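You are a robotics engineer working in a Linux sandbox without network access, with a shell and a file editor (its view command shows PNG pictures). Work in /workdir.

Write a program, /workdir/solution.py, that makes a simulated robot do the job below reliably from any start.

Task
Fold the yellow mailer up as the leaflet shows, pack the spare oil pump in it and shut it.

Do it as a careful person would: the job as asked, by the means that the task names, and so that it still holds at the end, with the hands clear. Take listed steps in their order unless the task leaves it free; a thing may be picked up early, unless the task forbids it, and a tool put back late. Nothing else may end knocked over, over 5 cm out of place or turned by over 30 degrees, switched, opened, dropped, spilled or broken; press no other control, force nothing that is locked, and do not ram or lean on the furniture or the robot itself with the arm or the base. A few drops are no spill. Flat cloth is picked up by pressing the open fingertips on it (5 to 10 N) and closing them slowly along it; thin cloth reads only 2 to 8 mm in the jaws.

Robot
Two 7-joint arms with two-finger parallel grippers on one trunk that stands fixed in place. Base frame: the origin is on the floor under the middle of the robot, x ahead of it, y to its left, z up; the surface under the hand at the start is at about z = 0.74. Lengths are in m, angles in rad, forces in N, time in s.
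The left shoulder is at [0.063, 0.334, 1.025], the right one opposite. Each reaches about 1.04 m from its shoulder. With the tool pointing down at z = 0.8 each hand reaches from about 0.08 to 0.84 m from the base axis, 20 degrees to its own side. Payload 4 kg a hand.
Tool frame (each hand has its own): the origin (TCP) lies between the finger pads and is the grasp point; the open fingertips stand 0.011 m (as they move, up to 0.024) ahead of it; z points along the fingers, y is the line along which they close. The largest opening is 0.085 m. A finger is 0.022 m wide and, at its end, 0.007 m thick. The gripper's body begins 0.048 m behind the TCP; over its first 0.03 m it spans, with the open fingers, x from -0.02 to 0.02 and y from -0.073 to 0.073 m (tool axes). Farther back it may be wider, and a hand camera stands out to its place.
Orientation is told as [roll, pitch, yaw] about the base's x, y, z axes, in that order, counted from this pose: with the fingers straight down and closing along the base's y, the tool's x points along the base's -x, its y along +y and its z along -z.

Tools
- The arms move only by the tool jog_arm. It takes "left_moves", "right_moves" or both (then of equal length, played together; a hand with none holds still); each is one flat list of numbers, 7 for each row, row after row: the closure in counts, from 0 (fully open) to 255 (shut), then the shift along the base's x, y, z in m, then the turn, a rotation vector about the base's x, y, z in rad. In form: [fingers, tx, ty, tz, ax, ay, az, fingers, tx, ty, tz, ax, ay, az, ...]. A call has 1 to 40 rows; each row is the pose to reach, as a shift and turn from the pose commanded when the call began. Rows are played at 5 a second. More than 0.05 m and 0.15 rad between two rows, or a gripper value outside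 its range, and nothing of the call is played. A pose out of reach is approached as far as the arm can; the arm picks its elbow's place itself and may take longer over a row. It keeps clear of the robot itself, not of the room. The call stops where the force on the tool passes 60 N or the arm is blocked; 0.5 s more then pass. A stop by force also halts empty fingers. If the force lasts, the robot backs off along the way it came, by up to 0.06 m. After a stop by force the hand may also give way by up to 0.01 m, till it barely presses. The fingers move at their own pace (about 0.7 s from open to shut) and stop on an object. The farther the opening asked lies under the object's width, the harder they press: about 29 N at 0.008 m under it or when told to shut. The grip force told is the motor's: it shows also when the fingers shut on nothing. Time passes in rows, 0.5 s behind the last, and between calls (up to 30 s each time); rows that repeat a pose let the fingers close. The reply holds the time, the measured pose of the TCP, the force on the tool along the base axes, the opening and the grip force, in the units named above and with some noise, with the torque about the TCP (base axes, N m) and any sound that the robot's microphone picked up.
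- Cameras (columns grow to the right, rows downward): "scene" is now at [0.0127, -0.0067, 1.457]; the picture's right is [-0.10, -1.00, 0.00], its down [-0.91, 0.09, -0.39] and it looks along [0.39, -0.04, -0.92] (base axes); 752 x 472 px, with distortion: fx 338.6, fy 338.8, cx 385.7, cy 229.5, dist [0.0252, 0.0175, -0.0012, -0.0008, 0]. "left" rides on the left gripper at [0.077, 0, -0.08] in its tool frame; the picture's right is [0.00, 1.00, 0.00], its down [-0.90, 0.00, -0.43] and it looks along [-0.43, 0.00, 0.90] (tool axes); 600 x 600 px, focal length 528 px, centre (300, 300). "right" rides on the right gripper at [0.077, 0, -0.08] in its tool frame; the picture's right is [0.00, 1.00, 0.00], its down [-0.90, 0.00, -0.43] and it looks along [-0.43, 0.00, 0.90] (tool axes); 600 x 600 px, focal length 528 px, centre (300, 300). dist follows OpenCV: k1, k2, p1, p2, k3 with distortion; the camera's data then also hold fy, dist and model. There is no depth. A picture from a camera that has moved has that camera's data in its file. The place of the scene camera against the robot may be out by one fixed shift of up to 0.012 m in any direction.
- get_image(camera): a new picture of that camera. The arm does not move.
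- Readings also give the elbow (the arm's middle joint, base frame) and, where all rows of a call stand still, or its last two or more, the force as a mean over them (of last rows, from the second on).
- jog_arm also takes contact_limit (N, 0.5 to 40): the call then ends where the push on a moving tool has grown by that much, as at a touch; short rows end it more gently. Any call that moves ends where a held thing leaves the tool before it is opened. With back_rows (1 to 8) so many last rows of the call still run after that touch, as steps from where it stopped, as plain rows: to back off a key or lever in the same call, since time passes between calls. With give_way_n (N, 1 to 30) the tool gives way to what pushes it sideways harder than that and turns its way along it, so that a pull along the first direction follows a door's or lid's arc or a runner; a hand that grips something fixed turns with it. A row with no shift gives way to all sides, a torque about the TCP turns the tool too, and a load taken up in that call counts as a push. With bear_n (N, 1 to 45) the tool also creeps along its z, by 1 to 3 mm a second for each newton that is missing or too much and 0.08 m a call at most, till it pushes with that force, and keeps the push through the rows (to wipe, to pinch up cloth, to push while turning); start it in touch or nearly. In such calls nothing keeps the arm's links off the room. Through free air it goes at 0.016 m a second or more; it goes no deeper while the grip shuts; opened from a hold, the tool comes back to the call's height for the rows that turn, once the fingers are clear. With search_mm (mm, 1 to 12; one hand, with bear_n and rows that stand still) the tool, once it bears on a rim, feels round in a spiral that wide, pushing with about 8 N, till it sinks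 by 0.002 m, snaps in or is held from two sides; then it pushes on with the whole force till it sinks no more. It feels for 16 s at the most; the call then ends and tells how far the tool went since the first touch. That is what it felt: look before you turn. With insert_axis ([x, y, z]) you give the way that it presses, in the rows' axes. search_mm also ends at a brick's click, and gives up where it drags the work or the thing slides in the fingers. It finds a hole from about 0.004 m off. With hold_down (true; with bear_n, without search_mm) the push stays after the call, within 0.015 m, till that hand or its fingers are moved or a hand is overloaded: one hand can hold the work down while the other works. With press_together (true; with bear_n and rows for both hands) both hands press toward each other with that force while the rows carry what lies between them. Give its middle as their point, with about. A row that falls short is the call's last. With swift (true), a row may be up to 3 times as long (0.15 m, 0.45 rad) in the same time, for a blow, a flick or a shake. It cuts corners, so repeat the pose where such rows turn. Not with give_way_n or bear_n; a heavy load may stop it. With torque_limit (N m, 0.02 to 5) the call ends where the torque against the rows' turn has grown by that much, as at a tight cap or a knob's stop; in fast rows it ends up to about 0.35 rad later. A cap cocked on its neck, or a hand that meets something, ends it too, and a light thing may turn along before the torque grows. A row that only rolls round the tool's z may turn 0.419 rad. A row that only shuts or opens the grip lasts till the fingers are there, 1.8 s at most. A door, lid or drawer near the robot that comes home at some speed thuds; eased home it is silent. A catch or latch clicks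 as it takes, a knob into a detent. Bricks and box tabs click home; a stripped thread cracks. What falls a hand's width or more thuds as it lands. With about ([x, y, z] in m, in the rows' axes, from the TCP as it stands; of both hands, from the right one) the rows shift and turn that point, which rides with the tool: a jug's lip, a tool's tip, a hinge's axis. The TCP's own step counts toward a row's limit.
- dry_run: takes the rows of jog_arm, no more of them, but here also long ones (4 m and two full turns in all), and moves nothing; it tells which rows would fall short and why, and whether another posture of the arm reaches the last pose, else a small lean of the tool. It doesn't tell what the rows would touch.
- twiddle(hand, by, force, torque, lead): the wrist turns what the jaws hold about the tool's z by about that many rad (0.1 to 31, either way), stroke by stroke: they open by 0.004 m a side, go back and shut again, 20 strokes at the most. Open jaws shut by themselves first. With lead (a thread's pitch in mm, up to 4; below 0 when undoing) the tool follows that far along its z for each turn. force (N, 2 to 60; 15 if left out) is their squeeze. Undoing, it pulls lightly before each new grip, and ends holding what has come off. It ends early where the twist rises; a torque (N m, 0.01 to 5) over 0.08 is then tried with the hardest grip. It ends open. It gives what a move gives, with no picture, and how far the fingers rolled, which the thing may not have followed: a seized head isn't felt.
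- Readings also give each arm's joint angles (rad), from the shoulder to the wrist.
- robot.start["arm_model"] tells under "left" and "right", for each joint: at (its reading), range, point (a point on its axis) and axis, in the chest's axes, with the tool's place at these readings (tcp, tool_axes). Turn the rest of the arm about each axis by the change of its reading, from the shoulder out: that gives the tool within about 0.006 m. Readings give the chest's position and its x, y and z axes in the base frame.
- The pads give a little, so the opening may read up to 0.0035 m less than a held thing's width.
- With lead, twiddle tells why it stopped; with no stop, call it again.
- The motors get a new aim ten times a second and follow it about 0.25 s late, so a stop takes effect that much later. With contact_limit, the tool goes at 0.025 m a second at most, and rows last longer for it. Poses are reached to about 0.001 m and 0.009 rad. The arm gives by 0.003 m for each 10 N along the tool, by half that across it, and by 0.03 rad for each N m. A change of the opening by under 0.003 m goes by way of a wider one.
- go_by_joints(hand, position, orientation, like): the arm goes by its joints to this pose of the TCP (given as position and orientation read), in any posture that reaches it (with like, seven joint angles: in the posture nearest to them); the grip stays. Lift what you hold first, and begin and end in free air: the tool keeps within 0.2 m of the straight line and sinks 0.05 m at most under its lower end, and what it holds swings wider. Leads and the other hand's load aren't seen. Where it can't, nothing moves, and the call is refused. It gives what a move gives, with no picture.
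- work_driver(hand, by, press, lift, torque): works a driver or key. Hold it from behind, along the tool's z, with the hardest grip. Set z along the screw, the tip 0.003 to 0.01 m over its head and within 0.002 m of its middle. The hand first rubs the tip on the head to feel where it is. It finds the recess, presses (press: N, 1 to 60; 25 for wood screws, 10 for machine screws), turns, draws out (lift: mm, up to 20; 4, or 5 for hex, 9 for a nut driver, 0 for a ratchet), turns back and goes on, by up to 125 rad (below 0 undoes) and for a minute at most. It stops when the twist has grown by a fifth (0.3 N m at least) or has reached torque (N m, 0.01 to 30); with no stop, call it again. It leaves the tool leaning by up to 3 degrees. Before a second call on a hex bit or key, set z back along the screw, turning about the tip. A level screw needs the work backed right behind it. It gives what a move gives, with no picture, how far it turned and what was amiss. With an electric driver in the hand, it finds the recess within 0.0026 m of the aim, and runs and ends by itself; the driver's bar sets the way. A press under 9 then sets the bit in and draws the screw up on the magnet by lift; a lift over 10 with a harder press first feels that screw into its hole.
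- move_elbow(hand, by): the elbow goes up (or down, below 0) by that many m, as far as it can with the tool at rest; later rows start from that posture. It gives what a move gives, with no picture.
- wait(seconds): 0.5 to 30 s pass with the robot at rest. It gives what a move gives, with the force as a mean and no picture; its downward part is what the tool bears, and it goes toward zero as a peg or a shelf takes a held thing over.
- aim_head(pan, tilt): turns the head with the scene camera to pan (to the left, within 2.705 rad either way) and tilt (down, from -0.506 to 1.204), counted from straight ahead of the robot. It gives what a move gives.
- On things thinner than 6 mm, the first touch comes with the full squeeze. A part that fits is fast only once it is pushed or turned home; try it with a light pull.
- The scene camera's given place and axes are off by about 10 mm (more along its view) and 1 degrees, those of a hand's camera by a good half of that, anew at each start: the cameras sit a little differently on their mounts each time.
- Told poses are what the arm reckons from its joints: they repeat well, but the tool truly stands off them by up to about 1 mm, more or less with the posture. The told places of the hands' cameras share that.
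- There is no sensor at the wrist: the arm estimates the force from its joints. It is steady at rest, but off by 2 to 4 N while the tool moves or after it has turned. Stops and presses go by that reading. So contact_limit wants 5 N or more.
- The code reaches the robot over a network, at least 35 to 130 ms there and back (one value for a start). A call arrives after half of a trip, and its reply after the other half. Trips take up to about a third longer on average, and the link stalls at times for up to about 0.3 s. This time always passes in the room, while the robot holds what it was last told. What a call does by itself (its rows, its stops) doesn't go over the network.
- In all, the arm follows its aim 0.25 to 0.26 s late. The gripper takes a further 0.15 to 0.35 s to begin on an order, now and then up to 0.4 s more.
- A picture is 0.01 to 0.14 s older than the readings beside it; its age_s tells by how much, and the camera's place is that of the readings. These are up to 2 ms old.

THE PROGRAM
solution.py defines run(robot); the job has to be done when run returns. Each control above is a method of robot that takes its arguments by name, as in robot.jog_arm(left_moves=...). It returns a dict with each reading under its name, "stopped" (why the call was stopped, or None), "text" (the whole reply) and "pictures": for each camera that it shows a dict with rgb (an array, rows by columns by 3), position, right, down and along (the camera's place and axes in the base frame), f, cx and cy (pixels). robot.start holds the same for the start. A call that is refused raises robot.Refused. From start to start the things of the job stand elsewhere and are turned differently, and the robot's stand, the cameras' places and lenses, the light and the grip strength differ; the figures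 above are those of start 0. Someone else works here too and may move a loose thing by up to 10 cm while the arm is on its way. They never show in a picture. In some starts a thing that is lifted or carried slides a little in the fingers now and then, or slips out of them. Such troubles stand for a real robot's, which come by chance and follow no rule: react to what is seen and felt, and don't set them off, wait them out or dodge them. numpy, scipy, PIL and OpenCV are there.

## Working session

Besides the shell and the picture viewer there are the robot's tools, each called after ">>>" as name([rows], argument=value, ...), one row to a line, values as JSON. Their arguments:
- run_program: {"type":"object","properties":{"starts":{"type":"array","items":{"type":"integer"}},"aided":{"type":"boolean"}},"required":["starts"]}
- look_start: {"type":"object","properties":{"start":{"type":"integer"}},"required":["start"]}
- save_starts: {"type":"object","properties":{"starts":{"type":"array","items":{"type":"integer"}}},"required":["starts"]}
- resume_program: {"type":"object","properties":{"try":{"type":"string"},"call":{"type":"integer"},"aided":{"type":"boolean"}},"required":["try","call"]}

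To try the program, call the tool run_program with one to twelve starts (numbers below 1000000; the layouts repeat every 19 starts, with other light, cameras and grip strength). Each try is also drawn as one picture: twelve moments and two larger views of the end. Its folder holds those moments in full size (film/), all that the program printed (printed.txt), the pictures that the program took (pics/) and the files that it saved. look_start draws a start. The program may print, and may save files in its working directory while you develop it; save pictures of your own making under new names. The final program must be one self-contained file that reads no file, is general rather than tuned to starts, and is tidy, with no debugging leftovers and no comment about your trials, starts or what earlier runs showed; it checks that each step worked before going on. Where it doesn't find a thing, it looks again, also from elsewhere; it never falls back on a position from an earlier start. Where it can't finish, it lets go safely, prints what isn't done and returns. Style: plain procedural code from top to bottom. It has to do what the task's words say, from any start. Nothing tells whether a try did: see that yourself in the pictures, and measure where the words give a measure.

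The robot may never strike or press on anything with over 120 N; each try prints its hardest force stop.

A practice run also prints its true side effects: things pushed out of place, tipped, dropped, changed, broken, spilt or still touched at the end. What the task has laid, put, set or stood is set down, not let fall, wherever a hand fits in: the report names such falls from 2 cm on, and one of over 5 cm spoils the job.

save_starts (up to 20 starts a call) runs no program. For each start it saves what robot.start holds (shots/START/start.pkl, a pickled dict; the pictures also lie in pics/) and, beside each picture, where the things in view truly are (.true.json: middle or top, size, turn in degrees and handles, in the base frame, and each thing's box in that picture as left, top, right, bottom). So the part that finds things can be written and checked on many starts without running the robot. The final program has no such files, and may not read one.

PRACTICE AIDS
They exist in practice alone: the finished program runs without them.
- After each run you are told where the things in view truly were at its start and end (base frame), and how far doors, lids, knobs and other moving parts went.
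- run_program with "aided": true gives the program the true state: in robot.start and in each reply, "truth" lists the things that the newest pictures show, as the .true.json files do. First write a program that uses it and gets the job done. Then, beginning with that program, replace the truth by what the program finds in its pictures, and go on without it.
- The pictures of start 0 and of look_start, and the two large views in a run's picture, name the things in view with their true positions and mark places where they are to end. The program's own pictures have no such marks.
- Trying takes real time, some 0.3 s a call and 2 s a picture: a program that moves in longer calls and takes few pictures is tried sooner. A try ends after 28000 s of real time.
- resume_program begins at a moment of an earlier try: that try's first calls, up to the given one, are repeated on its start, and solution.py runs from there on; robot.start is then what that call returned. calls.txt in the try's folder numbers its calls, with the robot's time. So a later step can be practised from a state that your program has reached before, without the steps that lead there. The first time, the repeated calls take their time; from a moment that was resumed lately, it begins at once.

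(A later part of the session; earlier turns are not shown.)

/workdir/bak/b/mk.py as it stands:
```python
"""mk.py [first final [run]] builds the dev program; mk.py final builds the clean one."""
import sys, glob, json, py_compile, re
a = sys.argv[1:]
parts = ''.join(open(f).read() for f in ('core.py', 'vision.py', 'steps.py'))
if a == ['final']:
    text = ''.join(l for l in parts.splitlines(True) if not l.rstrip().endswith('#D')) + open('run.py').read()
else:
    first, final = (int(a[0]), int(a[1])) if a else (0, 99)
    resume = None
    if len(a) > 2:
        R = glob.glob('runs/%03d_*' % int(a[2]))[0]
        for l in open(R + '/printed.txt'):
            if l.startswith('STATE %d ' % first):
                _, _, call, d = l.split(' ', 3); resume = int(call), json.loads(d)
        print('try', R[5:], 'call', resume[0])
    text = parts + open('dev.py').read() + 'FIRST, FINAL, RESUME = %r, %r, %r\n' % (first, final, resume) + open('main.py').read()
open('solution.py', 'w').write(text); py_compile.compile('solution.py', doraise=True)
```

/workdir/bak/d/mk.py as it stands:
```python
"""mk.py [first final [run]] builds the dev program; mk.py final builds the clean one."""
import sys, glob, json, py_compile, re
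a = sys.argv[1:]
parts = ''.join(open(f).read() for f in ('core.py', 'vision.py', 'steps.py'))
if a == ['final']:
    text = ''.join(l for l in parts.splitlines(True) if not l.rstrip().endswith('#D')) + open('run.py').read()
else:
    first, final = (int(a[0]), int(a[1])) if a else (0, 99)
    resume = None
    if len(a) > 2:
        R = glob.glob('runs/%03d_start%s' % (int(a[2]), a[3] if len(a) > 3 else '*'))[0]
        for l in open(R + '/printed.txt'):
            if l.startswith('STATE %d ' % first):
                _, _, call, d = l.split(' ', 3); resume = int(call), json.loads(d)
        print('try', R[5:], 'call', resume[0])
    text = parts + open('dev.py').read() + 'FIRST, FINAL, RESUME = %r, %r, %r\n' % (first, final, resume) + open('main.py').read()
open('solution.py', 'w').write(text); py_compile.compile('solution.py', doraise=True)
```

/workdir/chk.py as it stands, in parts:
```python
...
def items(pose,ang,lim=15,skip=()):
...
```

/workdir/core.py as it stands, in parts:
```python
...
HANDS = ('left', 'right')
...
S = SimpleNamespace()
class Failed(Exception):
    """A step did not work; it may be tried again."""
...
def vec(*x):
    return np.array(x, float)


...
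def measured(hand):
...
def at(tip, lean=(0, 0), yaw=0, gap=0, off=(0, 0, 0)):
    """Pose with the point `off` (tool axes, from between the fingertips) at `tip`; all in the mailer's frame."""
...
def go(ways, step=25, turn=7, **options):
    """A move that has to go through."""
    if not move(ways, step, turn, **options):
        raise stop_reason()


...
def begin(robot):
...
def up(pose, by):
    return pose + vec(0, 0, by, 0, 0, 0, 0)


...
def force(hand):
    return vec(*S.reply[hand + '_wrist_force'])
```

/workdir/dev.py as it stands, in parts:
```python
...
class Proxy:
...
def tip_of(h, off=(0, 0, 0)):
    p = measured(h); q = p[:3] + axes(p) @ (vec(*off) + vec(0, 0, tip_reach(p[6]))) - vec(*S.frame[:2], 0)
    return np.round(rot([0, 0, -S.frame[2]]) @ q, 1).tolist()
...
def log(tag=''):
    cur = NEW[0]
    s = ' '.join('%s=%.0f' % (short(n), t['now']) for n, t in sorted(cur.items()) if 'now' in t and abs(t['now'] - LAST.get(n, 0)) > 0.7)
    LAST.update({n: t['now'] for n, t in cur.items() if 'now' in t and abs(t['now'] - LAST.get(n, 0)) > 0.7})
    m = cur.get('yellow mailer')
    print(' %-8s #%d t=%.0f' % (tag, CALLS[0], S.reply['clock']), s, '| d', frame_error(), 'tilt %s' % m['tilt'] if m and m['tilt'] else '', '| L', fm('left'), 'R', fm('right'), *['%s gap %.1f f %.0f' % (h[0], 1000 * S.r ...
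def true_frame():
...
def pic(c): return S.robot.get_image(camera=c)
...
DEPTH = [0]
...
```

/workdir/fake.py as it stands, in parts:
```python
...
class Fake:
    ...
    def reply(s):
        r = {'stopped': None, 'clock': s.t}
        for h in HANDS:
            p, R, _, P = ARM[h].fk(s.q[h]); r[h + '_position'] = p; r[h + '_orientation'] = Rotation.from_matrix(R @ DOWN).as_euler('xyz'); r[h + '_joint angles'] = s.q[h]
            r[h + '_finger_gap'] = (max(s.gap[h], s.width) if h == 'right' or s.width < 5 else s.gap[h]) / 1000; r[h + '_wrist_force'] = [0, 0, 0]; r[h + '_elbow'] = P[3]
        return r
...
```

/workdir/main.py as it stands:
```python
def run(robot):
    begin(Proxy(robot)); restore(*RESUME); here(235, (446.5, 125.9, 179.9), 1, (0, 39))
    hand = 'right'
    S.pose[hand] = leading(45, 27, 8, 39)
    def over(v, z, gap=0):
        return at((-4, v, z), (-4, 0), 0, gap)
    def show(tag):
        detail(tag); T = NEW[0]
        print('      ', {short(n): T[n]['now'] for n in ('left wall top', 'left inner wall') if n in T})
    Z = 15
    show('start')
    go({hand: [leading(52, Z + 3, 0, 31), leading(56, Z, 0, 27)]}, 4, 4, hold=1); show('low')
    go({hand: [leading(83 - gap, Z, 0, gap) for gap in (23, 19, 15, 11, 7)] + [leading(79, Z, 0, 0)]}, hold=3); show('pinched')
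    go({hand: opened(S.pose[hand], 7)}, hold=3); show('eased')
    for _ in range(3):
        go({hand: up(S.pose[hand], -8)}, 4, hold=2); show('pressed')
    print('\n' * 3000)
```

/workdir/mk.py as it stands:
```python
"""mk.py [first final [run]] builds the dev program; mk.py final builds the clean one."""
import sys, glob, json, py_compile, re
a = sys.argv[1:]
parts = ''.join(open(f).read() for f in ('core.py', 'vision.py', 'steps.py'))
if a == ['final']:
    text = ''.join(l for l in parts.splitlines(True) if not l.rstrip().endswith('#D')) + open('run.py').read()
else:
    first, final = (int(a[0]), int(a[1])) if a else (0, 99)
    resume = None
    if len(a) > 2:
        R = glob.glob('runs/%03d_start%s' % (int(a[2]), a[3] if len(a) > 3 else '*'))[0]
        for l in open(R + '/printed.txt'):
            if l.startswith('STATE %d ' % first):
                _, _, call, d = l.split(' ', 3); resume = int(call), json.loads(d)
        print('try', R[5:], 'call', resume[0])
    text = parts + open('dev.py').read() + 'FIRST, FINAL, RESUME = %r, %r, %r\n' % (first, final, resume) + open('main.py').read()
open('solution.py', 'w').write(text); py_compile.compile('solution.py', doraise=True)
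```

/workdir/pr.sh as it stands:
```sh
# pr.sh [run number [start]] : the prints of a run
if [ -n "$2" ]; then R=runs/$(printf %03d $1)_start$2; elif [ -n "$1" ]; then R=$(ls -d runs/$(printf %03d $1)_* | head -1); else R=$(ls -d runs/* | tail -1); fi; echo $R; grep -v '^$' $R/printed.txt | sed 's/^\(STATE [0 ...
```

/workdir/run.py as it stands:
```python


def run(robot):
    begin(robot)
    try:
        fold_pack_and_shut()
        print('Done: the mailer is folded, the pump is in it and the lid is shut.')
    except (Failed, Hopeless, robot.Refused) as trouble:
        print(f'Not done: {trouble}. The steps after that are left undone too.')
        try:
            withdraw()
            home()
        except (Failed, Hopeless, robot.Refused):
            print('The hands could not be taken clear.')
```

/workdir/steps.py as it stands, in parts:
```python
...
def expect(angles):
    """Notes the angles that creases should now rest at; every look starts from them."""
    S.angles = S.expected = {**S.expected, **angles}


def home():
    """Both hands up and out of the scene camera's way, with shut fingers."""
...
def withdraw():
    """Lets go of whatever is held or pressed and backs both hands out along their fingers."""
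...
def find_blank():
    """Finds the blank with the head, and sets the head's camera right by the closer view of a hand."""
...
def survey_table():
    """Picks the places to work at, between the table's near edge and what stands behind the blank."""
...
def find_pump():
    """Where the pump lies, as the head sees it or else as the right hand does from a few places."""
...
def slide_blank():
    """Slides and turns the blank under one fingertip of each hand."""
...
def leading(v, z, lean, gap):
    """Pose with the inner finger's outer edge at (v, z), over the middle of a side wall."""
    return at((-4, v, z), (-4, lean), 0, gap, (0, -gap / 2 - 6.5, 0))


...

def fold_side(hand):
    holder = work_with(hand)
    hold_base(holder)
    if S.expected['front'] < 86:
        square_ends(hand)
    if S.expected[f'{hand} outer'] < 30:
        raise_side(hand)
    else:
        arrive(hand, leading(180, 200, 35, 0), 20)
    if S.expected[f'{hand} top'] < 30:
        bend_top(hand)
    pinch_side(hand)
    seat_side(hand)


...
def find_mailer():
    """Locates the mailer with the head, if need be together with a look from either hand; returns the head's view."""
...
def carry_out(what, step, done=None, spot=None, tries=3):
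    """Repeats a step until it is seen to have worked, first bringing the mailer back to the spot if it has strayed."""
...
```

```bash
cd /workdir; cat ed.py; python3 - <<'EOF'
s = open('steps.py').read()
a = s.index("    for _ in range(3):\n        go({hand: [leading(52, 14, 0, 31)")
b = s.index("def fold_side(hand):")
s = s[:a] + '''    for z in (15, 8, 8):
        go({hand: [leading(52, z + 4, 0, 31), leading(56, z, 0, 27)]}, 4, 4, hold=1)
        log('low')  #D
        go({hand: [leading(83 - gap, z, 0, gap) for gap in (23, 19, 15, 11, 7)] + [leading(79, z, 0, 0)]}, hold=3)
        log('pinched')  #D
        if measured(hand)[6] < 11:
            return
    raise Failed('the inner wall does not swing down')


def seat_side(hand):
    """Draws the inner wall down between the pads until its tabs click, then presses the ridge home."""
    def over(v, z, gap=0):
        return at((-4, v, z), (-4, 0), 0, gap)

    def loosen(gap):
        go({hand: vec(*S.pose[hand][:2], measured(hand)[2], *S.pose[hand][3:6], gap)}, hold=3)

    def draw_down():
        for _ in range(2):
            if not S.clicks:
                go({hand: up(S.pose[hand], -12)}, 4, hold=2)
                log('pressed')  #D
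    draw_down()
    for squeeze in (7, 9, 8, 9):
        if S.clicks:
            break
        loosen(13)
        go({hand: over(85.5, 20, 13)}, 5)
        go({hand: over(85.5, 20, squeeze)}, hold=3)
        log('again')  #D
        draw_down()
    loosen(70)
    go({hand: up(S.pose[hand], 80)})
    go({hand: over(82.5, 85)}, hold=3)
    go({hand: [over(82.5, 62), over(82.5, 45)]}, 5, hold=3)
    log('seat')  #D
    go({hand: over(82.5, 110)})
    if not S.clicks:
        raise Failed('the tabs do not click into their slots')
    expect({f'{hand} outer': 89.5, f'{hand} top': 93, f'{hand} inner': 87, 'front': 86.5, 'back': 86.5})


''' + s[b:]
open('steps.py', 'w').write(s)
EOF
: > main.py; python3 mk.py 0 11
```

```text
def sub(f,*pairs):
    s=open(f).read()
    for a,b in pairs:
        assert s.count(a)==1,(f,a,s.count(a)); s=s.replace(a,b)
    open(f,'w').write(s)
def between(f,a,b,new):
    s=open(f).read(); assert s.count(a)==1,(a,s.count(a)); i=s.index(a); j=s.index(b,i+1) if b else len(s); open(f,'w').write(s[:i]+new+s[j:])
```

```bash
cd /workdir; python3 mk.py; cat > sum.sh <<'EOF'
#!/bin/sh
for d in runs/$(printf %03d $1)_start*; do s=${d##*start}; echo "## $s"; W=150 sh pr.sh $1 $s | grep -v -E "^ ?(fit|STATE|pump \[|folds|heights|room)" | grep -E "STOPPED|again|DRIFT|REFUSED|DONE|Error|: " | grep -v "changed by as much" | cut -c1-150; done
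EOF
```

```text
(no output)
```

>>> run_program(starts=[58,59,60,63,64,67,69,70], aided=true)

```text
start 58: the program ran to its end; ended at 1000 s after 410 calls; force stops 0; side effects: none; picture: runs/072_start58/film.png
truly, at the start (base frame, m): yellow mailer middle [0.426, 0.239, 0.741], turned -169.0 degrees; spare oil pump middle [0.368, -0.03, 0.757], turned -62.0 degrees; yellow mailer inside top [0.427, 0.235, 0.743], turned -169.0 degrees; yellow mailer right lid wing middle [0.364, 0.055, 0.741], turned to 0.0 degrees (shut 90.0, open 0.0); yellow mailer tuck flap middle [0.474, -0.001, 0.741], turned to -0.0 degrees (shut 90.0, open 0.0); yellow mailer lid middle [0.459, 0.076, 0.741], turned to -0.0 degrees (shut 90.0, open 0.0); yellow mailer right back ear middle [0.335, 0.136, 0.741], turned to 0.0 degrees (shut 90.0, open 0.0); yellow mailer back wall middle [0.442, 0.156, 0.741], turned to -0.0 degrees (shut 90.0, open 0.0); yellow mailer left lid wing middle [0.554, 0.094, 0.741], turned to 0.0 degrees (shut 90.0, open 0.0); yellow mailer left front ear middle [0.517, 0.342, 0.741], turned to -0.0 degrees (shut 90.0, open 0.0); yellow mailer right outer wall middle [0.312, 0.216, 0.741], turned to -0.0 degrees (shut 90.0, open 0.0); yellow mailer right wall top middle [0.282, 0.21, 0.741], turned to -0.0 degrees (shut 90.0, open 0.0); yellow mailer front wall middle [0.409, 0.321, 0.741], turned to 0.0 degrees (shut 90.0, open 0.0); yellow mailer right inner wall middle [0.252, 0.204, 0.741], turned to -0.0 degrees (shut 90.0, open 0.0); yellow mailer left back ear middle [0.55, 0.179, 0.741], turned to 0.0 degrees (shut 90.0, open 0.0); yellow mailer left outer wall middle [0.54, 0.262, 0.741], turned to -0.0 degrees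 (shut 90.0, open 0.0)
truly, at the end (base frame, m): yellow mailer middle [0.455, 0.158, 0.741], turned 92.0 degrees; spare oil pump middle [0.455, 0.152, 0.76], turned -88.0 degrees; yellow mailer inside top [0.451, 0.158, 0.743], turned 92.0 degrees; yellow mailer right wall top middle [0.452, 0.243, 0.796], turned to 92.5 degrees (shut 90.0, open 0.0); yellow mailer right outer wall middle [0.452, 0.246, 0.769], turned to 89.5 degrees (shut 90.0, open 0.0); yellow mailer right lid wing middle [0.453, 0.235, 0.774], turned to 89.5 degrees (shut 90.0, open 0.0); yellow mailer right inner wall middle [0.453, 0.239, 0.769], turned to 86.8 degrees (shut 90.0, open 0.0); yellow mailer lid middle [0.455, 0.158, 0.794], turned to 91.1 degrees (shut 90.0, open 0.0); yellow mailer back wall middle [0.4, 0.156, 0.769], turned to 91.4 degrees (shut 90.0, open 0.0); yellow mailer tuck flap middle [0.509, 0.16, 0.768], turned to 88.4 degrees (shut 90.0, open 0.0); yellow mailer front wall middle [0.513, 0.16, 0.769], turned to 87.1 degrees (shut 90.0, open 0.0); yellow mailer left wall top middle [0.458, 0.073, 0.796], turned to 89.9 degrees (shut 90.0, open 0.0); yellow mailer left outer wall middle [0.459, 0.069, 0.769], turned to 89.5 degrees (shut 90.0, open 0.0); yellow mailer left back ear middle [0.427, 0.072, 0.767], turned to 89.5 degrees (shut 90.0, open 0.0); yellow mailer left inner wall middle [0.458, 0.076, 0.769], turned to 89.3 degrees (shut 90.0, open 0.0); yellow mailer left lid wing middle [0.458, 0.083, 0.774], turned to 95.3 degrees (shut 90.0, open 0.0)
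truly, parts that move: yellow mailer right lid wing turns from 90 (shut) to 0 (open) degrees: 0 at the start, 0 to 151.8 on the way, 89.5 at the end; yellow mailer tuck flap turns from 90 (shut) to 0 (open) degrees: -0 at the start, -5 to 118.6 on the way, 88.4 at the end; yellow mailer lid turns from 90 (shut) to 0 (open) degrees: -0 at the start, -2 to 91.1 on the way, 91.1 at the end; yellow mailer right back ear turns from 90 (shut) to 0 (open) degrees: 0 at the start, -28.2 to 151 on the way, 89.5 at the end; yellow mailer back wall turns from 90 (shut) to 0 (open) degrees: -0 at the start, -0.1 to 148.3 on the way, 91.4 at the end; yellow mailer left lid wing turns from 90 (shut) to 0 (open) degrees: 0 at the start, 0 to 160.9 on the way, 95.3 at the end; yellow mailer left front ear turns from 90 (shut) to 0 (open) degrees: -0 at the start, -28.9 to 148.9 on the way, 89.5 at the end; yellow mailer right outer wall turns from 90 (shut) to 0 (open) degrees: -0 at the start, -0.1 to 90.5 on the way, 89.5 at the end

start 59: the program ran to its end; ended at 966 s after 397 calls; force stops 0; side effects: none; picture: runs/072_start59/film.png
truly, at the start (base frame, m): yellow mailer middle [0.432, 0.157, 0.741], turned -100.0 degrees; spare oil pump middle [0.466, -0.146, 0.757], turned -38.0 degrees; yellow mailer inside top [0.436, 0.156, 0.743], turned -100.0 degrees; yellow mailer left inner wall middle [0.464, 0.331, 0.741], turned to 0.0 degrees (shut 90.0, open 0.0); yellow mailer left wall top middle [0.458, 0.301, 0.741], turned to 0.0 degrees (shut 90.0, open 0.0); yellow mailer left outer wall middle [0.453, 0.271, 0.741], turned to -0.0 degrees (shut 90.0, open 0.0); yellow mailer left back ear middle [0.533, 0.25, 0.741], turned to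 0.0 degrees (shut 90.0, open 0.0); yellow mailer right lid wing middle [0.58, 0.032, 0.741], turned to 0.0 degrees (shut 90.0, open 0.0); yellow mailer right back ear middle [0.494, 0.034, 0.741], turned to 0.0 degrees (shut 90.0, open 0.0); yellow mailer left front ear middle [0.37, 0.279, 0.741], turned to -0.0 degrees (shut 90.0, open 0.0); yellow mailer left lid wing middle [0.614, 0.223, 0.741], turned to 0.0 degrees (shut 90.0, open 0.0); yellow mailer right inner wall middle [0.401, -0.018, 0.741], turned to 0.0 degrees (shut 90.0, open 0.0); yellow mailer right wall top middle [0.406, 0.012, 0.741], turned to 0.0 degrees (shut 90.0, open 0.0); yellow mailer right outer wall middle [0.412, 0.043, 0.741], turned to -0.0 degrees (shut 90.0, open 0.0); yellow mailer back wall middle [0.515, 0.142, 0.741], turned to -0.0 degrees (shut 90.0, open 0.0); yellow mailer lid middle [0.596, 0.127, 0.741], turned to -0.0 degrees (shut 90.0, open 0.0)
truly, at the end (base frame, m): yellow mailer middle [0.461, 0.121, 0.741], turned 92.0 degrees; spare oil pump middle [0.461, 0.13, 0.76], turned 92.0 degrees; yellow mailer inside top [0.457, 0.121, 0.743], turned 92.0 degrees; yellow mailer right wall top middle [0.459, 0.206, 0.796], turned to 92.4 degrees (shut 90.0, open 0.0); yellow mailer right outer wall middle [0.459, 0.21, 0.769], turned to 89.5 degrees (shut 90.0, open 0.0); yellow mailer right lid wing middle [0.459, 0.197, 0.774], turned to 91.8 degrees (shut 90.0, open 0.0); yellow mailer right inner wall middle [0.459, 0.202, 0.769], turned to 86.8 degrees (shut 90.0, open 0.0); yellow mailer right front ear middle [0.491, 0.207, 0.768], turned to 89.5 degrees (shut 90.0, open 0.0); yellow mailer left wall top middle [0.464, 0.036, 0.796], turned to 92.2 degrees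 (shut 90.0, open 0.0); yellow mailer lid middle [0.461, 0.121, 0.794], turned to 91.1 degrees (shut 90.0, open 0.0); yellow mailer left outer wall middle [0.464, 0.033, 0.769], turned to 89.5 degrees (shut 90.0, open 0.0); yellow mailer left back ear middle [0.433, 0.035, 0.767], turned to 89.5 degrees (shut 90.0, open 0.0); yellow mailer left inner wall middle [0.464, 0.04, 0.769], turned to 87.0 degrees (shut 90.0, open 0.0); yellow mailer left lid wing middle [0.464, 0.046, 0.774], turned to 95.4 degrees (shut 90.0, open 0.0); yellow mailer left front ear middle [0.497, 0.037, 0.768], turned to 89.5 degrees (shut 90.0, open 0.0); yellow mailer back wall middle [0.406, 0.119, 0.769], turned to 91.4 degrees (shut 90.0, open 0.0)
truly, parts that move: yellow mailer left inner wall turns from 90 (shut) to 0 (open) degrees: 0 at the start, 0 to 107.6 on the way, 87 at the end; yellow mailer left wall top turns from 90 (shut) to 0 (open) degrees: 0 at the start, 0 to 98.3 on the way, 92.2 at the end; yellow mailer left outer wall turns from 90 (shut) to 0 (open) degrees: -0 at the start, -0.1 to 90.5 on the way, 89.5 at the end; yellow mailer left back ear turns from 90 (shut) to 0 (open) degrees: 0 at the start, -27.8 to 152.1 on the way, 89.5 at the end; yellow mailer right lid wing turns from 90 (shut) to 0 (open) degrees: 0 at the start, 0 to 155.8 on the way, 91.8 at the end; yellow mailer right back ear turns from 90 (shut) to 0 (open) degrees: 0 at the start, -27.8 to 150.7 on the way, 89.5 at the end; yellow mailer left front ear turns from 90 (shut) to 0 (open) degrees: -0 at the start, -35.6 to 149.2 on the way, 89.5 at the end; yellow mailer left lid wing turns from 90 (shut) to 0 (open) degrees: 0 at the start, 0 to 161.1 on the way, 95.4 at the end

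start 60: the program ran to its end; ended at 1001 s after 407 calls; force stops 0; side effects: none; picture: runs/072_start60/film.png
truly, at the start (base frame, m): yellow mailer middle [0.568, 0.11, 0.741], turned 8.0 degrees; spare oil pump middle [0.46, -0.139, 0.757], turned -106.0 degrees; yellow mailer inside top [0.567, 0.114, 0.743], turned 8.0 degrees; yellow mailer left lid wing middle [0.447, 0.261, 0.741], turned to 0.0 degrees (shut 90.0, open 0.0); yellow mailer lid middle [0.543, 0.274, 0.741], turned to -0.0 degrees (shut 90.0, open 0.0); yellow mailer tuck flap middle [0.531, 0.352, 0.741], turned to -0.0 degrees (shut 90.0, open 0.0); yellow mailer left back ear middle [0.447, 0.175, 0.741], turned to 0.0 degrees (shut 90.0, open 0.0); yellow mailer back wall middle [0.555, 0.193, 0.741], turned to -0.0 degrees (shut 90.0, open 0.0); yellow mailer left front ear middle [0.471, 0.012, 0.741], turned to -0.0 degrees (shut 90.0, open 0.0); yellow mailer right lid wing middle [0.639, 0.29, 0.741], turned to 0.0 degrees (shut 90.0, open 0.0); yellow mailer left outer wall middle [0.453, 0.093, 0.741], turned to -0.0 degrees (shut 90.0, open 0.0); yellow mailer front wall middle [0.58, 0.027, 0.741], turned to 0.0 degrees (shut 90.0, open 0.0); yellow mailer left wall top middle [0.422, 0.088, 0.741], turned to 0.0 degrees (shut 90.0, open 0.0); yellow mailer left inner wall middle [0.392, 0.084, 0.741], turned to 0.0 degrees (shut 90.0, open 0.0); yellow mailer right back ear middle [0.664, 0.208, 0.741], turned to 0.0 degrees (shut 90.0, open 0.0); yellow mailer right front ear middle [0.688, 0.044, 0.741], turned to -0.0 degrees (shut 90.0, open 0.0)
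truly, at the end (base frame, m): yellow mailer middle [0.459, 0.154, 0.741], turned 92.0 degrees; spare oil pump middle [0.458, 0.151, 0.76], turned 92.0 degrees; yellow mailer inside top [0.455, 0.154, 0.743], turned 92.0 degrees; yellow mailer right wall top middle [0.456, 0.239, 0.796], turned to 92.3 degrees (shut 90.0, open 0.0); yellow mailer right outer wall middle [0.456, 0.243, 0.769], turned to 89.5 degrees (shut 90.0, open 0.0); yellow mailer right lid wing middle [0.456, 0.231, 0.774], turned to 91.5 degrees (shut 90.0, open 0.0); yellow mailer right inner wall middle [0.456, 0.236, 0.769], turned to 86.9 degrees (shut 90.0, open 0.0); yellow mailer lid middle [0.458, 0.154, 0.794], turned to 91.1 degrees (shut 90.0, open 0.0); yellow mailer back wall middle [0.403, 0.153, 0.769], turned to 91.4 degrees (shut 90.0, open 0.0); yellow mailer tuck flap middle [0.512, 0.156, 0.768], turned to 88.5 degrees (shut 90.0, open 0.0); yellow mailer front wall middle [0.516, 0.156, 0.769], turned to 88.1 degrees (shut 90.0, open 0.0); yellow mailer left wall top middle [0.461, 0.069, 0.796], turned to 92.0 degrees (shut 90.0, open 0.0); yellow mailer left outer wall middle [0.461, 0.066, 0.769], turned to 89.5 degrees (shut 90.0, open 0.0); yellow mailer left back ear middle [0.43, 0.068, 0.767], turned to 89.5 degrees (shut 90.0, open 0.0); yellow mailer left inner wall middle [0.461, 0.073, 0.769], turned to 87.3 degrees (shut 90.0, open 0.0); yellow mailer left lid wing middle [0.461, 0.079, 0.774], turned to 94.5 degrees (shut 90.0, open 0.0)
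truly, parts that move: yellow mailer left lid wing turns from 90 (shut) to 0 (open) degrees: 0 at the start, 0 to 159.7 on the way, 94.5 at the end; yellow mailer lid turns from 90 (shut) to 0 (open) degrees: -0 at the start, -1.9 to 91.1 on the way, 91.1 at the end; yellow mailer tuck flap turns from 90 (shut) to 0 (open) degrees: -0 at the start, -5.2 to 121.5 on the way, 88.5 at the end; yellow mailer left back ear turns from 90 (shut) to 0 (open) degrees: 0 at the start, -27.4 to 152.1 on the way, 89.5 at the end; yellow mailer back wall turns from 90 (shut) to 0 (open) degrees: -0 at the start, -0.1 to 147.6 on the way, 91.4 at the end; yellow mailer left front ear turns from 90 (shut) to 0 (open) degrees: -0 at the start, -35.9 to 150.7 on the way, 89.5 at the end; yellow mailer right lid wing turns from 90 (shut) to 0 (open) degrees: 0 at the start, 0 to 154.8 on the way, 91.5 at the end; yellow mailer left outer wall turns from 90 (shut) to 0 (open) degrees: -0 at the start, -0.1 to 90.5 on the way, 89.5 at the end

start 63: the program ran to its end; ended at 996 s after 407 calls; force stops 0; side effects: none; picture: runs/072_start63/film.png
truly, at the start (base frame, m): yellow mailer middle [0.491, 0.228, 0.741], turned 173.0 degrees; spare oil pump middle [0.417, -0.182, 0.757], turned 114.0 degrees; yellow mailer inside top [0.491, 0.224, 0.743], turned 173.0 degrees; yellow mailer front wall middle [0.501, 0.311, 0.741], turned to 0.0 degrees (shut 90.0, open 0.0); yellow mailer left front ear middle [0.61, 0.297, 0.741], turned to -0.0 degrees (shut 90.0, open 0.0); yellow mailer right front ear middle [0.392, 0.323, 0.741], turned to -0.0 degrees (shut 90.0, open 0.0); yellow mailer left outer wall middle [0.606, 0.214, 0.741], turned to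 -0.0 degrees (shut 90.0, open 0.0); yellow mailer left wall top middle [0.637, 0.211, 0.741], turned to 0.0 degrees (shut 90.0, open 0.0); yellow mailer right outer wall middle [0.376, 0.242, 0.741], turned to -0.0 degrees (shut 90.0, open 0.0); yellow mailer tuck flap middle [0.462, -0.015, 0.741], turned to -0.0 degrees (shut 90.0, open 0.0); yellow mailer left inner wall middle [0.667, 0.207, 0.741], turned to 0.0 degrees (shut 90.0, open 0.0); yellow mailer right wall top middle [0.345, 0.245, 0.741], turned to 0.0 degrees (shut 90.0, open 0.0); yellow mailer back wall middle [0.481, 0.144, 0.741], turned to -0.0 degrees (shut 90.0, open 0.0); yellow mailer left back ear middle [0.59, 0.133, 0.741], turned to 0.0 degrees (shut 90.0, open 0.0); yellow mailer right inner wall middle [0.315, 0.249, 0.741], turned to 0.0 degrees (shut 90.0, open 0.0); yellow mailer lid middle [0.472, 0.063, 0.741], turned to -0.0 degrees (shut 90.0, open 0.0)
truly, at the end (base frame, m): yellow mailer middle [0.449, 0.12, 0.741], turned 92.0 degrees; spare oil pump middle [0.448, 0.121, 0.76], turned -88.0 degrees; yellow mailer inside top [0.445, 0.119, 0.743], turned 92.0 degrees; yellow mailer right wall top middle [0.445, 0.205, 0.796], turned to 92.2 degrees (shut 90.0, open 0.0); yellow mailer right outer wall middle [0.445, 0.208, 0.769], turned to 89.5 degrees (shut 90.0, open 0.0); yellow mailer right lid wing middle [0.446, 0.196, 0.774], turned to 90.5 degrees (shut 90.0, open 0.0); yellow mailer right inner wall middle [0.445, 0.201, 0.769], turned to 87.1 degrees (shut 90.0, open 0.0); yellow mailer left wall top middle [0.453, 0.034, 0.796], turned to 92.0 degrees (shut 90.0, open 0.0); yellow mailer left outer wall middle [0.453, 0.031, 0.769], turned to 89.5 degrees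 (shut 90.0, open 0.0); yellow mailer left back ear middle [0.422, 0.033, 0.767], turned to 89.5 degrees (shut 90.0, open 0.0); yellow mailer lid middle [0.449, 0.12, 0.794], turned to 91.1 degrees (shut 90.0, open 0.0); yellow mailer left lid wing middle [0.452, 0.043, 0.774], turned to 91.0 degrees (shut 90.0, open 0.0); yellow mailer left inner wall middle [0.452, 0.038, 0.769], turned to 87.3 degrees (shut 90.0, open 0.0); yellow mailer left front ear middle [0.486, 0.036, 0.769], turned to 89.5 degrees (shut 90.0, open 0.0); yellow mailer back wall middle [0.393, 0.117, 0.769], turned to 91.4 degrees (shut 90.0, open 0.0); yellow mailer tuck flap middle [0.503, 0.122, 0.768], turned to 88.4 degrees (shut 90.0, open 0.0)
truly, parts that move: yellow mailer front wall turns from 90 (shut) to 0 (open) degrees: 0 at the start, 0 to 147.6 on the way, 87 at the end; yellow mailer left front ear turns from 90 (shut) to 0 (open) degrees: -0 at the start, -31 to 147.4 on the way, 89.5 at the end; yellow mailer right front ear turns from 90 (shut) to 0 (open) degrees: -0 at the start, -31 to 150.4 on the way, 89.5 at the end; yellow mailer left outer wall turns from 90 (shut) to 0 (open) degrees: -0 at the start, -0.1 to 90.5 on the way, 89.5 at the end; yellow mailer left wall top turns from 90 (shut) to 0 (open) degrees: 0 at the start, -0.4 to 98.3 on the way, 92 at the end; yellow mailer right outer wall turns from 90 (shut) to 0 (open) degrees: -0 at the start, -0.1 to 90.5 on the way, 89.5 at the end; yellow mailer tuck flap turns from 90 (shut) to 0 (open) degrees: -0 at the start, -5.6 to 120.5 on the way, 88.4 at the end; yellow mailer left inner wall turns from 90 (shut) to 0 (open) degrees: 0 at the start, 0 to 108.7 on the way, 87.3 at the end

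start 64: the program ran to its end; ended at 1011 s after 416 calls; force stops 0; side effects: none; picture: runs/072_start64/film.png
truly, at the start (base frame, m): yellow mailer middle [0.469, 0.135, 0.741], turned -176.0 degrees; spare oil pump middle [0.557, -0.181, 0.757], turned -138.0 degrees; yellow mailer inside top [0.469, 0.131, 0.743], turned -176.0 degrees; yellow mailer tuck flap middle [0.484, -0.11, 0.741], turned to -0.0 degrees (shut 90.0, open 0.0); yellow mailer lid middle [0.479, -0.031, 0.741], turned to -0.0 degrees (shut 90.0, open 0.0); yellow mailer left lid wing middle [0.576, -0.027, 0.741], turned to 0.0 degrees (shut 90.0, open 0.0); yellow mailer right lid wing middle [0.382, -0.039, 0.741], turned to 0.0 degrees (shut 90.0, open 0.0); yellow mailer left front ear middle [0.573, 0.224, 0.741], turned to -0.0 degrees (shut 90.0, open 0.0); yellow mailer front wall middle [0.463, 0.218, 0.741], turned to 0.0 degrees (shut 90.0, open 0.0); yellow mailer back wall middle [0.474, 0.051, 0.741], turned to -0.0 degrees (shut 90.0, open 0.0); yellow mailer left back ear middle [0.583, 0.059, 0.741], turned to 0.0 degrees (shut 90.0, open 0.0); yellow mailer right back ear middle [0.364, 0.045, 0.741], turned to 0.0 degrees (shut 90.0, open 0.0); yellow mailer left outer wall middle [0.584, 0.142, 0.741], turned to -0.0 degrees (shut 90.0, open 0.0); yellow mailer right front ear middle [0.354, 0.21, 0.741], turned to -0.0 degrees (shut 90.0, open 0.0); yellow mailer left wall top middle [0.615, 0.144, 0.741], turned to 0.0 degrees (shut 90.0, open 0.0); yellow mailer left inner wall middle [0.645, 0.146, 0.741], turned to 0.0 degrees (shut 90.0, open 0.0)
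truly, at the end (base frame, m): yellow mailer middle [0.46, 0.103, 0.741], turned 92.0 degrees; spare oil pump middle [0.463, 0.1, 0.76], turned 93.0 degrees; yellow mailer inside top [0.456, 0.103, 0.743], turned 92.0 degrees; yellow mailer right wall top middle [0.456, 0.188, 0.796], turned to 92.3 degrees (shut 90.0, open 0.0); yellow mailer left wall top middle [0.463, 0.018, 0.796], turned to 92.2 degrees (shut 90.0, open 0.0); yellow mailer right outer wall middle [0.456, 0.191, 0.769], turned to 89.5 degrees (shut 90.0, open 0.0); yellow mailer right lid wing middle [0.457, 0.179, 0.774], turned to 92.6 degrees (shut 90.0, open 0.0); yellow mailer right inner wall middle [0.457, 0.184, 0.769], turned to 87.0 degrees (shut 90.0, open 0.0); yellow mailer left outer wall middle [0.464, 0.014, 0.769], turned to 89.5 degrees (shut 90.0, open 0.0); yellow mailer left back ear middle [0.432, 0.017, 0.767], turned to 89.5 degrees (shut 90.0, open 0.0); yellow mailer left lid wing middle [0.463, 0.027, 0.774], turned to 92.1 degrees (shut 90.0, open 0.0); yellow mailer left inner wall middle [0.463, 0.022, 0.769], turned to 87.1 degrees (shut 90.0, open 0.0); yellow mailer left front ear middle [0.496, 0.019, 0.769], turned to 89.5 degrees (shut 90.0, open 0.0); yellow mailer lid middle [0.46, 0.103, 0.794], turned to 91.1 degrees (shut 90.0, open 0.0); yellow mailer back wall middle [0.404, 0.101, 0.769], turned to 91.4 degrees (shut 90.0, open 0.0); yellow mailer tuck flap middle [0.514, 0.105, 0.768], turned to 88.4 degrees (shut 90.0, open 0.0)
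truly, parts that move: yellow mailer tuck flap turns from 90 (shut) to 0 (open) degrees: -0 at the start, -5.6 to 118.3 on the way, 88.4 at the end; yellow mailer lid turns from 90 (shut) to 0 (open) degrees: -0 at the start, -1.4 to 91.1 on the way, 91.1 at the end; yellow mailer left lid wing turns from 90 (shut) to 0 (open) degrees: 0 at the start, 0 to 155.9 on the way, 92.1 at the end; yellow mailer right lid wing turns from 90 (shut) to 0 (open) degrees: 0 at the start, 0 to 156.6 on the way, 92.6 at the end; yellow mailer left front ear turns from 90 (shut) to 0 (open) degrees: -0 at the start, -31.9 to 150.3 on the way, 89.5 at the end; yellow mailer front wall turns from 90 (shut) to 0 (open) degrees: 0 at the start, 0 to 147.8 on the way, 87.6 at the end; yellow mailer back wall turns from 90 (shut) to 0 (open) degrees: -0 at the start, -0.1 to 147.8 on the way, 91.4 at the end; yellow mailer left back ear turns from 90 (shut) to 0 (open) degrees: 0 at the start, -27.8 to 150 on the way, 89.5 at the end

start 67: the program ran to its end; ended at 968 s after 410 calls; force stops 0; side effects: none; picture: runs/072_start67/film.png
truly, at the start (base frame, m): yellow mailer middle [0.446, 0.205, 0.741], turned -119.0 degrees; spare oil pump middle [0.573, -0.071, 0.757], turned -14.0 degrees; yellow mailer inside top [0.45, 0.203, 0.743], turned -119.0 degrees; yellow mailer left inner wall middle [0.531, 0.36, 0.741], turned to 0.0 degrees (shut 90.0, open 0.0); yellow mailer left wall top middle [0.516, 0.334, 0.741], turned to 0.0 degrees (shut 90.0, open 0.0); yellow mailer left outer wall middle [0.502, 0.307, 0.741], turned to -0.0 degrees (shut 90.0, open 0.0); yellow mailer left front ear middle [0.426, 0.341, 0.741], turned to -0.0 degrees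 (shut 90.0, open 0.0); yellow mailer left back ear middle [0.571, 0.262, 0.741], turned to 0.0 degrees (shut 90.0, open 0.0); yellow mailer left lid wing middle [0.64, 0.21, 0.741], turned to 0.0 degrees (shut 90.0, open 0.0); yellow mailer front wall middle [0.373, 0.245, 0.741], turned to 0.0 degrees (shut 90.0, open 0.0); yellow mailer back wall middle [0.52, 0.165, 0.741], turned to -0.0 degrees (shut 90.0, open 0.0); yellow mailer lid middle [0.592, 0.125, 0.741], turned to -0.0 degrees (shut 90.0, open 0.0); box of rubber bands middle [0.908, 0.446, 0.773], turned -88.0 degrees; yellow mailer tuck flap middle [0.661, 0.088, 0.741], turned to -0.0 degrees (shut 90.0, open 0.0); yellow mailer right front ear middle [0.321, 0.148, 0.741], turned to -0.0 degrees (shut 90.0, open 0.0); yellow mailer right outer wall middle [0.39, 0.103, 0.741], turned to -0.0 degrees (shut 90.0, open 0.0)
truly, at the end (base frame, m): yellow mailer middle [0.451, 0.1, 0.741], turned 90.0 degrees; spare oil pump middle [0.451, 0.094, 0.76], turned -90.0 degrees; yellow mailer inside top [0.447, 0.1, 0.743], turned 90.0 degrees; yellow mailer right wall top middle [0.451, 0.185, 0.796], turned to 92.2 degrees (shut 90.0, open 0.0); yellow mailer left wall top middle [0.451, 0.014, 0.796], turned to 92.0 degrees (shut 90.0, open 0.0); yellow mailer right outer wall middle [0.451, 0.188, 0.769], turned to 89.5 degrees (shut 90.0, open 0.0); yellow mailer right lid wing middle [0.451, 0.176, 0.774], turned to 90.9 degrees (shut 90.0, open 0.0); yellow mailer right inner wall middle [0.451, 0.181, 0.769], turned to 87.0 degrees (shut 90.0, open 0.0); yellow mailer left outer wall middle [0.451, 0.011, 0.769], turned to 89.5 degrees (shut 90.0, open 0.0); yellow mailer left back ear middle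 [0.42, 0.014, 0.767], turned to 89.5 degrees (shut 90.0, open 0.0); yellow mailer left lid wing middle [0.451, 0.024, 0.774], turned to 92.7 degrees (shut 90.0, open 0.0); yellow mailer left inner wall middle [0.451, 0.018, 0.769], turned to 87.3 degrees (shut 90.0, open 0.0); yellow mailer left front ear middle [0.484, 0.015, 0.769], turned to 89.5 degrees (shut 90.0, open 0.0); yellow mailer lid middle [0.451, 0.1, 0.794], turned to 91.1 degrees (shut 90.0, open 0.0); yellow mailer back wall middle [0.395, 0.099, 0.769], turned to 91.4 degrees (shut 90.0, open 0.0); yellow mailer tuck flap middle [0.505, 0.1, 0.768], turned to 88.4 degrees (shut 90.0, open 0.0)
truly, parts that move: yellow mailer left inner wall turns from 90 (shut) to 0 (open) degrees: 0 at the start, 0 to 109.4 on the way, 87.3 at the end; yellow mailer left wall top turns from 90 (shut) to 0 (open) degrees: 0 at the start, -0.3 to 98.1 on the way, 92 at the end; yellow mailer left outer wall turns from 90 (shut) to 0 (open) degrees: -0 at the start, -0.1 to 90.5 on the way, 89.5 at the end; yellow mailer left front ear turns from 90 (shut) to 0 (open) degrees: -0 at the start, -27.9 to 147.6 on the way, 89.5 at the end; yellow mailer left back ear turns from 90 (shut) to 0 (open) degrees: 0 at the start, -27.8 to 150.2 on the way, 89.5 at the end; yellow mailer left lid wing turns from 90 (shut) to 0 (open) degrees: 0 at the start, 0 to 156.9 on the way, 92.7 at the end; yellow mailer front wall turns from 90 (shut) to 0 (open) degrees: 0 at the start, 0 to 146.9 on the way, 86.9 at the end; yellow mailer back wall turns from 90 (shut) to 0 (open) degrees: -0 at the start, -0.1 to 148.1 on the way, 91.4 at the end

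start 69: the program ran to its end; ended at 977 s after 394 calls; force stops 0; side effects: none; picture: runs/072_start69/film.png
truly, at the start (base frame, m): yellow mailer middle [0.512, -0.084, 0.741], turned -65.0 degrees; spare oil pump middle [0.448, -0.283, 0.757], turned 107.0 degrees; yellow mailer inside top [0.516, -0.082, 0.743], turned -65.0 degrees; yellow mailer left inner wall middle [0.438, 0.077, 0.741], turned to 0.0 degrees (shut 90.0, open 0.0); yellow mailer left wall top middle [0.451, 0.05, 0.741], turned to 0.0 degrees (shut 90.0, open 0.0); yellow mailer left outer wall middle [0.464, 0.022, 0.741], turned to -0.0 degrees (shut 90.0, open 0.0); yellow mailer right inner wall middle [0.586, -0.245, 0.741], turned to 0.0 degrees (shut 90.0, open 0.0); yellow mailer left back ear middle [0.542, 0.051, 0.741], turned to 0.0 degrees (shut 90.0, open 0.0); yellow mailer right front ear middle [0.483, -0.218, 0.741], turned to -0.0 degrees (shut 90.0, open 0.0); yellow mailer right wall top middle [0.573, -0.217, 0.741], turned to 0.0 degrees (shut 90.0, open 0.0); yellow mailer left front ear middle [0.391, -0.018, 0.741], turned to -0.0 degrees (shut 90.0, open 0.0); yellow mailer right outer wall middle [0.56, -0.189, 0.741], turned to -0.0 degrees (shut 90.0, open 0.0); yellow mailer left lid wing middle [0.624, 0.074, 0.741], turned to 0.0 degrees (shut 90.0, open 0.0); yellow mailer back wall middle [0.589, -0.049, 0.741], turned to -0.0 degrees (shut 90.0, open 0.0); yellow mailer front wall middle [0.436, -0.118, 0.741], turned to 0.0 degrees (shut 90.0, open 0.0); yellow mailer right back ear middle [0.633, -0.149, 0.741], turned to 0.0 degrees (shut 90.0, open 0.0)
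truly, at the end (base frame, m): yellow mailer middle [0.461, 0.101, 0.741], turned 90.0 degrees; spare oil pump middle [0.462, 0.098, 0.76], turned 91.0 degrees; yellow mailer inside top [0.457, 0.101, 0.743], turned 90.0 degrees; yellow mailer right wall top middle [0.46, 0.186, 0.796], turned to 92.1 degrees (shut 90.0, open 0.0); yellow mailer left wall top middle [0.461, 0.016, 0.796], turned to 92.0 degrees (shut 90.0, open 0.0); yellow mailer right outer wall middle [0.46, 0.19, 0.769], turned to 89.5 degrees (shut 90.0, open 0.0); yellow mailer right lid wing middle [0.46, 0.177, 0.774], turned to 92.2 degrees (shut 90.0, open 0.0); yellow mailer right inner wall middle [0.46, 0.183, 0.769], turned to 87.1 degrees (shut 90.0, open 0.0); yellow mailer left outer wall middle [0.461, 0.013, 0.769], turned to 89.5 degrees (shut 90.0, open 0.0); yellow mailer left back ear middle [0.43, 0.016, 0.767], turned to 89.5 degrees (shut 90.0, open 0.0); yellow mailer left lid wing middle [0.461, 0.025, 0.774], turned to 92.8 degrees (shut 90.0, open 0.0); yellow mailer left inner wall middle [0.461, 0.02, 0.769], turned to 87.3 degrees (shut 90.0, open 0.0); yellow mailer left front ear middle [0.494, 0.016, 0.769], turned to 89.5 degrees (shut 90.0, open 0.0); yellow mailer lid middle [0.461, 0.101, 0.794], turned to 91.1 degrees (shut 90.0, open 0.0); yellow mailer back wall middle [0.405, 0.101, 0.769], turned to 91.4 degrees (shut 90.0, open 0.0); yellow mailer tuck flap middle [0.515, 0.101, 0.768], turned to 88.4 degrees (shut 90.0, open 0.0)
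truly, parts that move: yellow mailer left inner wall turns from 90 (shut) to 0 (open) degrees: 0 at the start, 0 to 108.8 on the way, 87.3 at the end; yellow mailer left wall top turns from 90 (shut) to 0 (open) degrees: 0 at the start, -0.4 to 98.7 on the way, 92 at the end; yellow mailer left outer wall turns from 90 (shut) to 0 (open) degrees: -0 at the start, -0.1 to 90.5 on the way, 89.5 at the end; yellow mailer right inner wall turns from 90 (shut) to 0 (open) degrees: 0 at the start, 0 to 108.3 on the way, 87.1 at the end; yellow mailer left back ear turns from 90 (shut) to 0 (open) degrees: 0 at the start, -27.8 to 152 on the way, 89.5 at the end; yellow mailer right front ear turns from 90 (shut) to 0 (open) degrees: -0 at the start, -34.2 to 149.8 on the way, 89.5 at the end; yellow mailer right wall top turns from 90 (shut) to 0 (open) degrees: 0 at the start, -0.8 to 98.1 on the way, 92.1 at the end; yellow mailer left front ear turns from 90 (shut) to 0 (open) degrees: -0 at the start, -34.2 to 147.7 on the way, 89.5 at the end

start 70: the program ran to its end; ended at 971 s after 401 calls; force stops 0; side effects: none; picture: runs/072_start70/film.png
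truly, at the start (base frame, m): yellow mailer middle [0.471, 0.185, 0.741], turned -31.0 degrees; spare oil pump middle [0.503, -0.013, 0.757], turned -94.0 degrees; yellow mailer inside top [0.473, 0.188, 0.743], turned -31.0 degrees; yellow mailer right front ear middle [0.523, 0.058, 0.741], turned to -0.0 degrees (shut 90.0, open 0.0); yellow mailer left back ear middle [0.418, 0.312, 0.741], turned to 0.0 degrees (shut 90.0, open 0.0); yellow mailer left lid wing middle [0.473, 0.379, 0.741], turned to 0.0 degrees (shut 90.0, open 0.0); yellow mailer front wall middle [0.428, 0.113, 0.741], turned to 0.0 degrees (shut 90.0, open 0.0); yellow mailer left outer wall middle [0.371, 0.244, 0.741], turned to -0.0 degrees (shut 90.0, open 0.0); yellow mailer left wall top middle [0.344, 0.26, 0.741], turned to 0.0 degrees (shut 90.0, open 0.0); yellow mailer back wall middle [0.514, 0.257, 0.741], turned to -0.0 degrees (shut 90.0, open 0.0); yellow mailer left inner wall middle [0.318, 0.275, 0.741], turned to 0.0 degrees (shut 90.0, open 0.0); yellow mailer lid middle [0.556, 0.328, 0.741], turned to -0.0 degrees (shut 90.0, open 0.0); yellow mailer right outer wall middle [0.57, 0.126, 0.741], turned to -0.0 degrees (shut 90.0, open 0.0); yellow mailer right wall top middle [0.597, 0.11, 0.741], turned to 0.0 degrees (shut 90.0, open 0.0); yellow mailer right inner wall middle [0.623, 0.095, 0.741], turned to 0.0 degrees (shut 90.0, open 0.0); yellow mailer tuck flap middle [0.596, 0.396, 0.741], turned to -0.0 degrees (shut 90.0, open 0.0)
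truly, at the end (base frame, m): yellow mailer middle [0.454, 0.131, 0.741], turned 92.0 degrees; spare oil pump middle [0.455, 0.129, 0.76], turned 92.0 degrees; yellow mailer inside top [0.45, 0.131, 0.743], turned 92.0 degrees; yellow mailer right wall top middle [0.451, 0.217, 0.796], turned to 92.2 degrees (shut 90.0, open 0.0); yellow mailer right outer wall middle [0.451, 0.22, 0.769], turned to 89.5 degrees (shut 90.0, open 0.0); yellow mailer right lid wing middle [0.452, 0.208, 0.774], turned to 91.4 degrees (shut 90.0, open 0.0); yellow mailer right inner wall middle [0.452, 0.213, 0.769], turned to 87.1 degrees (shut 90.0, open 0.0); yellow mailer left wall top middle [0.456, 0.046, 0.796], turned to 91.9 degrees (shut 90.0, open 0.0); yellow mailer lid middle [0.454, 0.131, 0.794], turned to 91.1 degrees (shut 90.0, open 0.0); yellow mailer left outer wall middle [0.456, 0.043, 0.769], turned to 89.5 degrees (shut 90.0, open 0.0); yellow mailer left back ear middle [0.425, 0.045, 0.767], turned to 89.5 degrees (shut 90.0, open 0.0); yellow mailer back wall middle [0.398, 0.13, 0.769], turned to 91.4 degrees (shut 90.0, open 0.0); yellow mailer left lid wing middle [0.456, 0.055, 0.774], turned to 91.1 degrees (shut 90.0, open 0.0); yellow mailer left inner wall middle [0.456, 0.05, 0.769], turned to 87.4 degrees (shut 90.0, open 0.0); yellow mailer left front ear middle [0.49, 0.047, 0.769], turned to 89.5 degrees (shut 90.0, open 0.0); yellow mailer tuck flap middle [0.508, 0.133, 0.768], turned to 88.4 degrees (shut 90.0, open 0.0)
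truly, parts that move: yellow mailer right front ear turns from 90 (shut) to 0 (open) degrees: -0 at the start, -31.1 to 150.1 on the way, 89.5 at the end; yellow mailer left back ear turns from 90 (shut) to 0 (open) degrees: 0 at the start, -27.8 to 151 on the way, 89.5 at the end; yellow mailer left lid wing turns from 90 (shut) to 0 (open) degrees: 0 at the start, 0 to 154.3 on the way, 91.1 at the end; yellow mailer front wall turns from 90 (shut) to 0 (open) degrees: 0 at the start, 0 to 147.6 on the way, 86.9 at the end; yellow mailer left outer wall turns from 90 (shut) to 0 (open) degrees: -0 at the start, -0.1 to 90.5 on the way, 89.5 at the end; yellow mailer left wall top turns from 90 (shut) to 0 (open) degrees: 0 at the start, 0 to 98.1 on the way, 91.9 at the end; yellow mailer back wall turns from 90 (shut) to 0 (open) degrees: -0 at the start, -0.1 to 148.1 on the way, 91.4 at the end; yellow mailer left inner wall turns from 90 (shut) to 0 (open) degrees: 0 at the start, 0 to 108.4 on the way, 87.4 at the end
```

```bash
cd /workdir; sh sum.sh 72
```

```text
## 58
DONE 999.5
## 59
move the pump aside: the pump has moved
DONE 965.4
## 60
DONE 1001.3
## 63
DONE 995.7
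## 64
DONE 1011.2
## 67
pack the pump: the pump has moved
DONE 967.9
## 69
DONE 976.6
## 70
 STOPPED #22 stopped in row 10 (right hand): the held thing left the tool; the commanded pose is now the measured one
move the pump aside: the pump slipped out of the fingers
DONE 971.0
```

```bash
cd /workdir; mkdir -p bak/e; cp core.py vision.py steps.py run.py dev.py mk.py bak/e/; cat > main.py <<'EOF'
def run(robot):
    global pump_in_the_way
    begin(Proxy(robot)); DEPTH[0] = 1
    find_blank(); survey_table()
    def pump_in_the_way():
        limit = S.flat_spot[1] - 320
        return limit if find_pump()[1] + 40 > limit else None
    carry_out('move the pump aside', park_pump, lambda: pump_in_the_way() is None, tries=5)
    spot = S.flat_spot.copy(); rng = np.random.default_rng(int(S.frame[0] * 100))
    global let_go
    _let = let_go
    def tips(tag):
        F = {h: np.round(force(h)).astype(int).tolist() for h in HANDS}
        pic('scene'); f = true_frame(); keep = S.frame
        if f is not None: S.frame = f
        print(tag, 'tips', [np.round(tip_of(h)).astype(int).tolist() for h in HANDS], F, 'head %.0f' % S.frame[2], {k: v for k, v in S.reply.items() if 'hardest' in k})
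        S.frame = keep
    def let_go(*h):
        tips('OK'); _let(*h)
    for k in range(45):
        find_mailer()
        S.flat_spot = vec(spot[0] + rng.uniform(0, 25), spot[1] + rng.uniform(0, 50), S.frame[2] + rng.choice([-1, 1]) * rng.uniform(25, 90))
        try:
            slide_blank()
        except Failed as e:
            tips('STOP'); print(S.reply['stopped']); withdraw()
        home()
    print('\n' * 3000)
EOF
python3 mk.py
```

```text
(no output)
```

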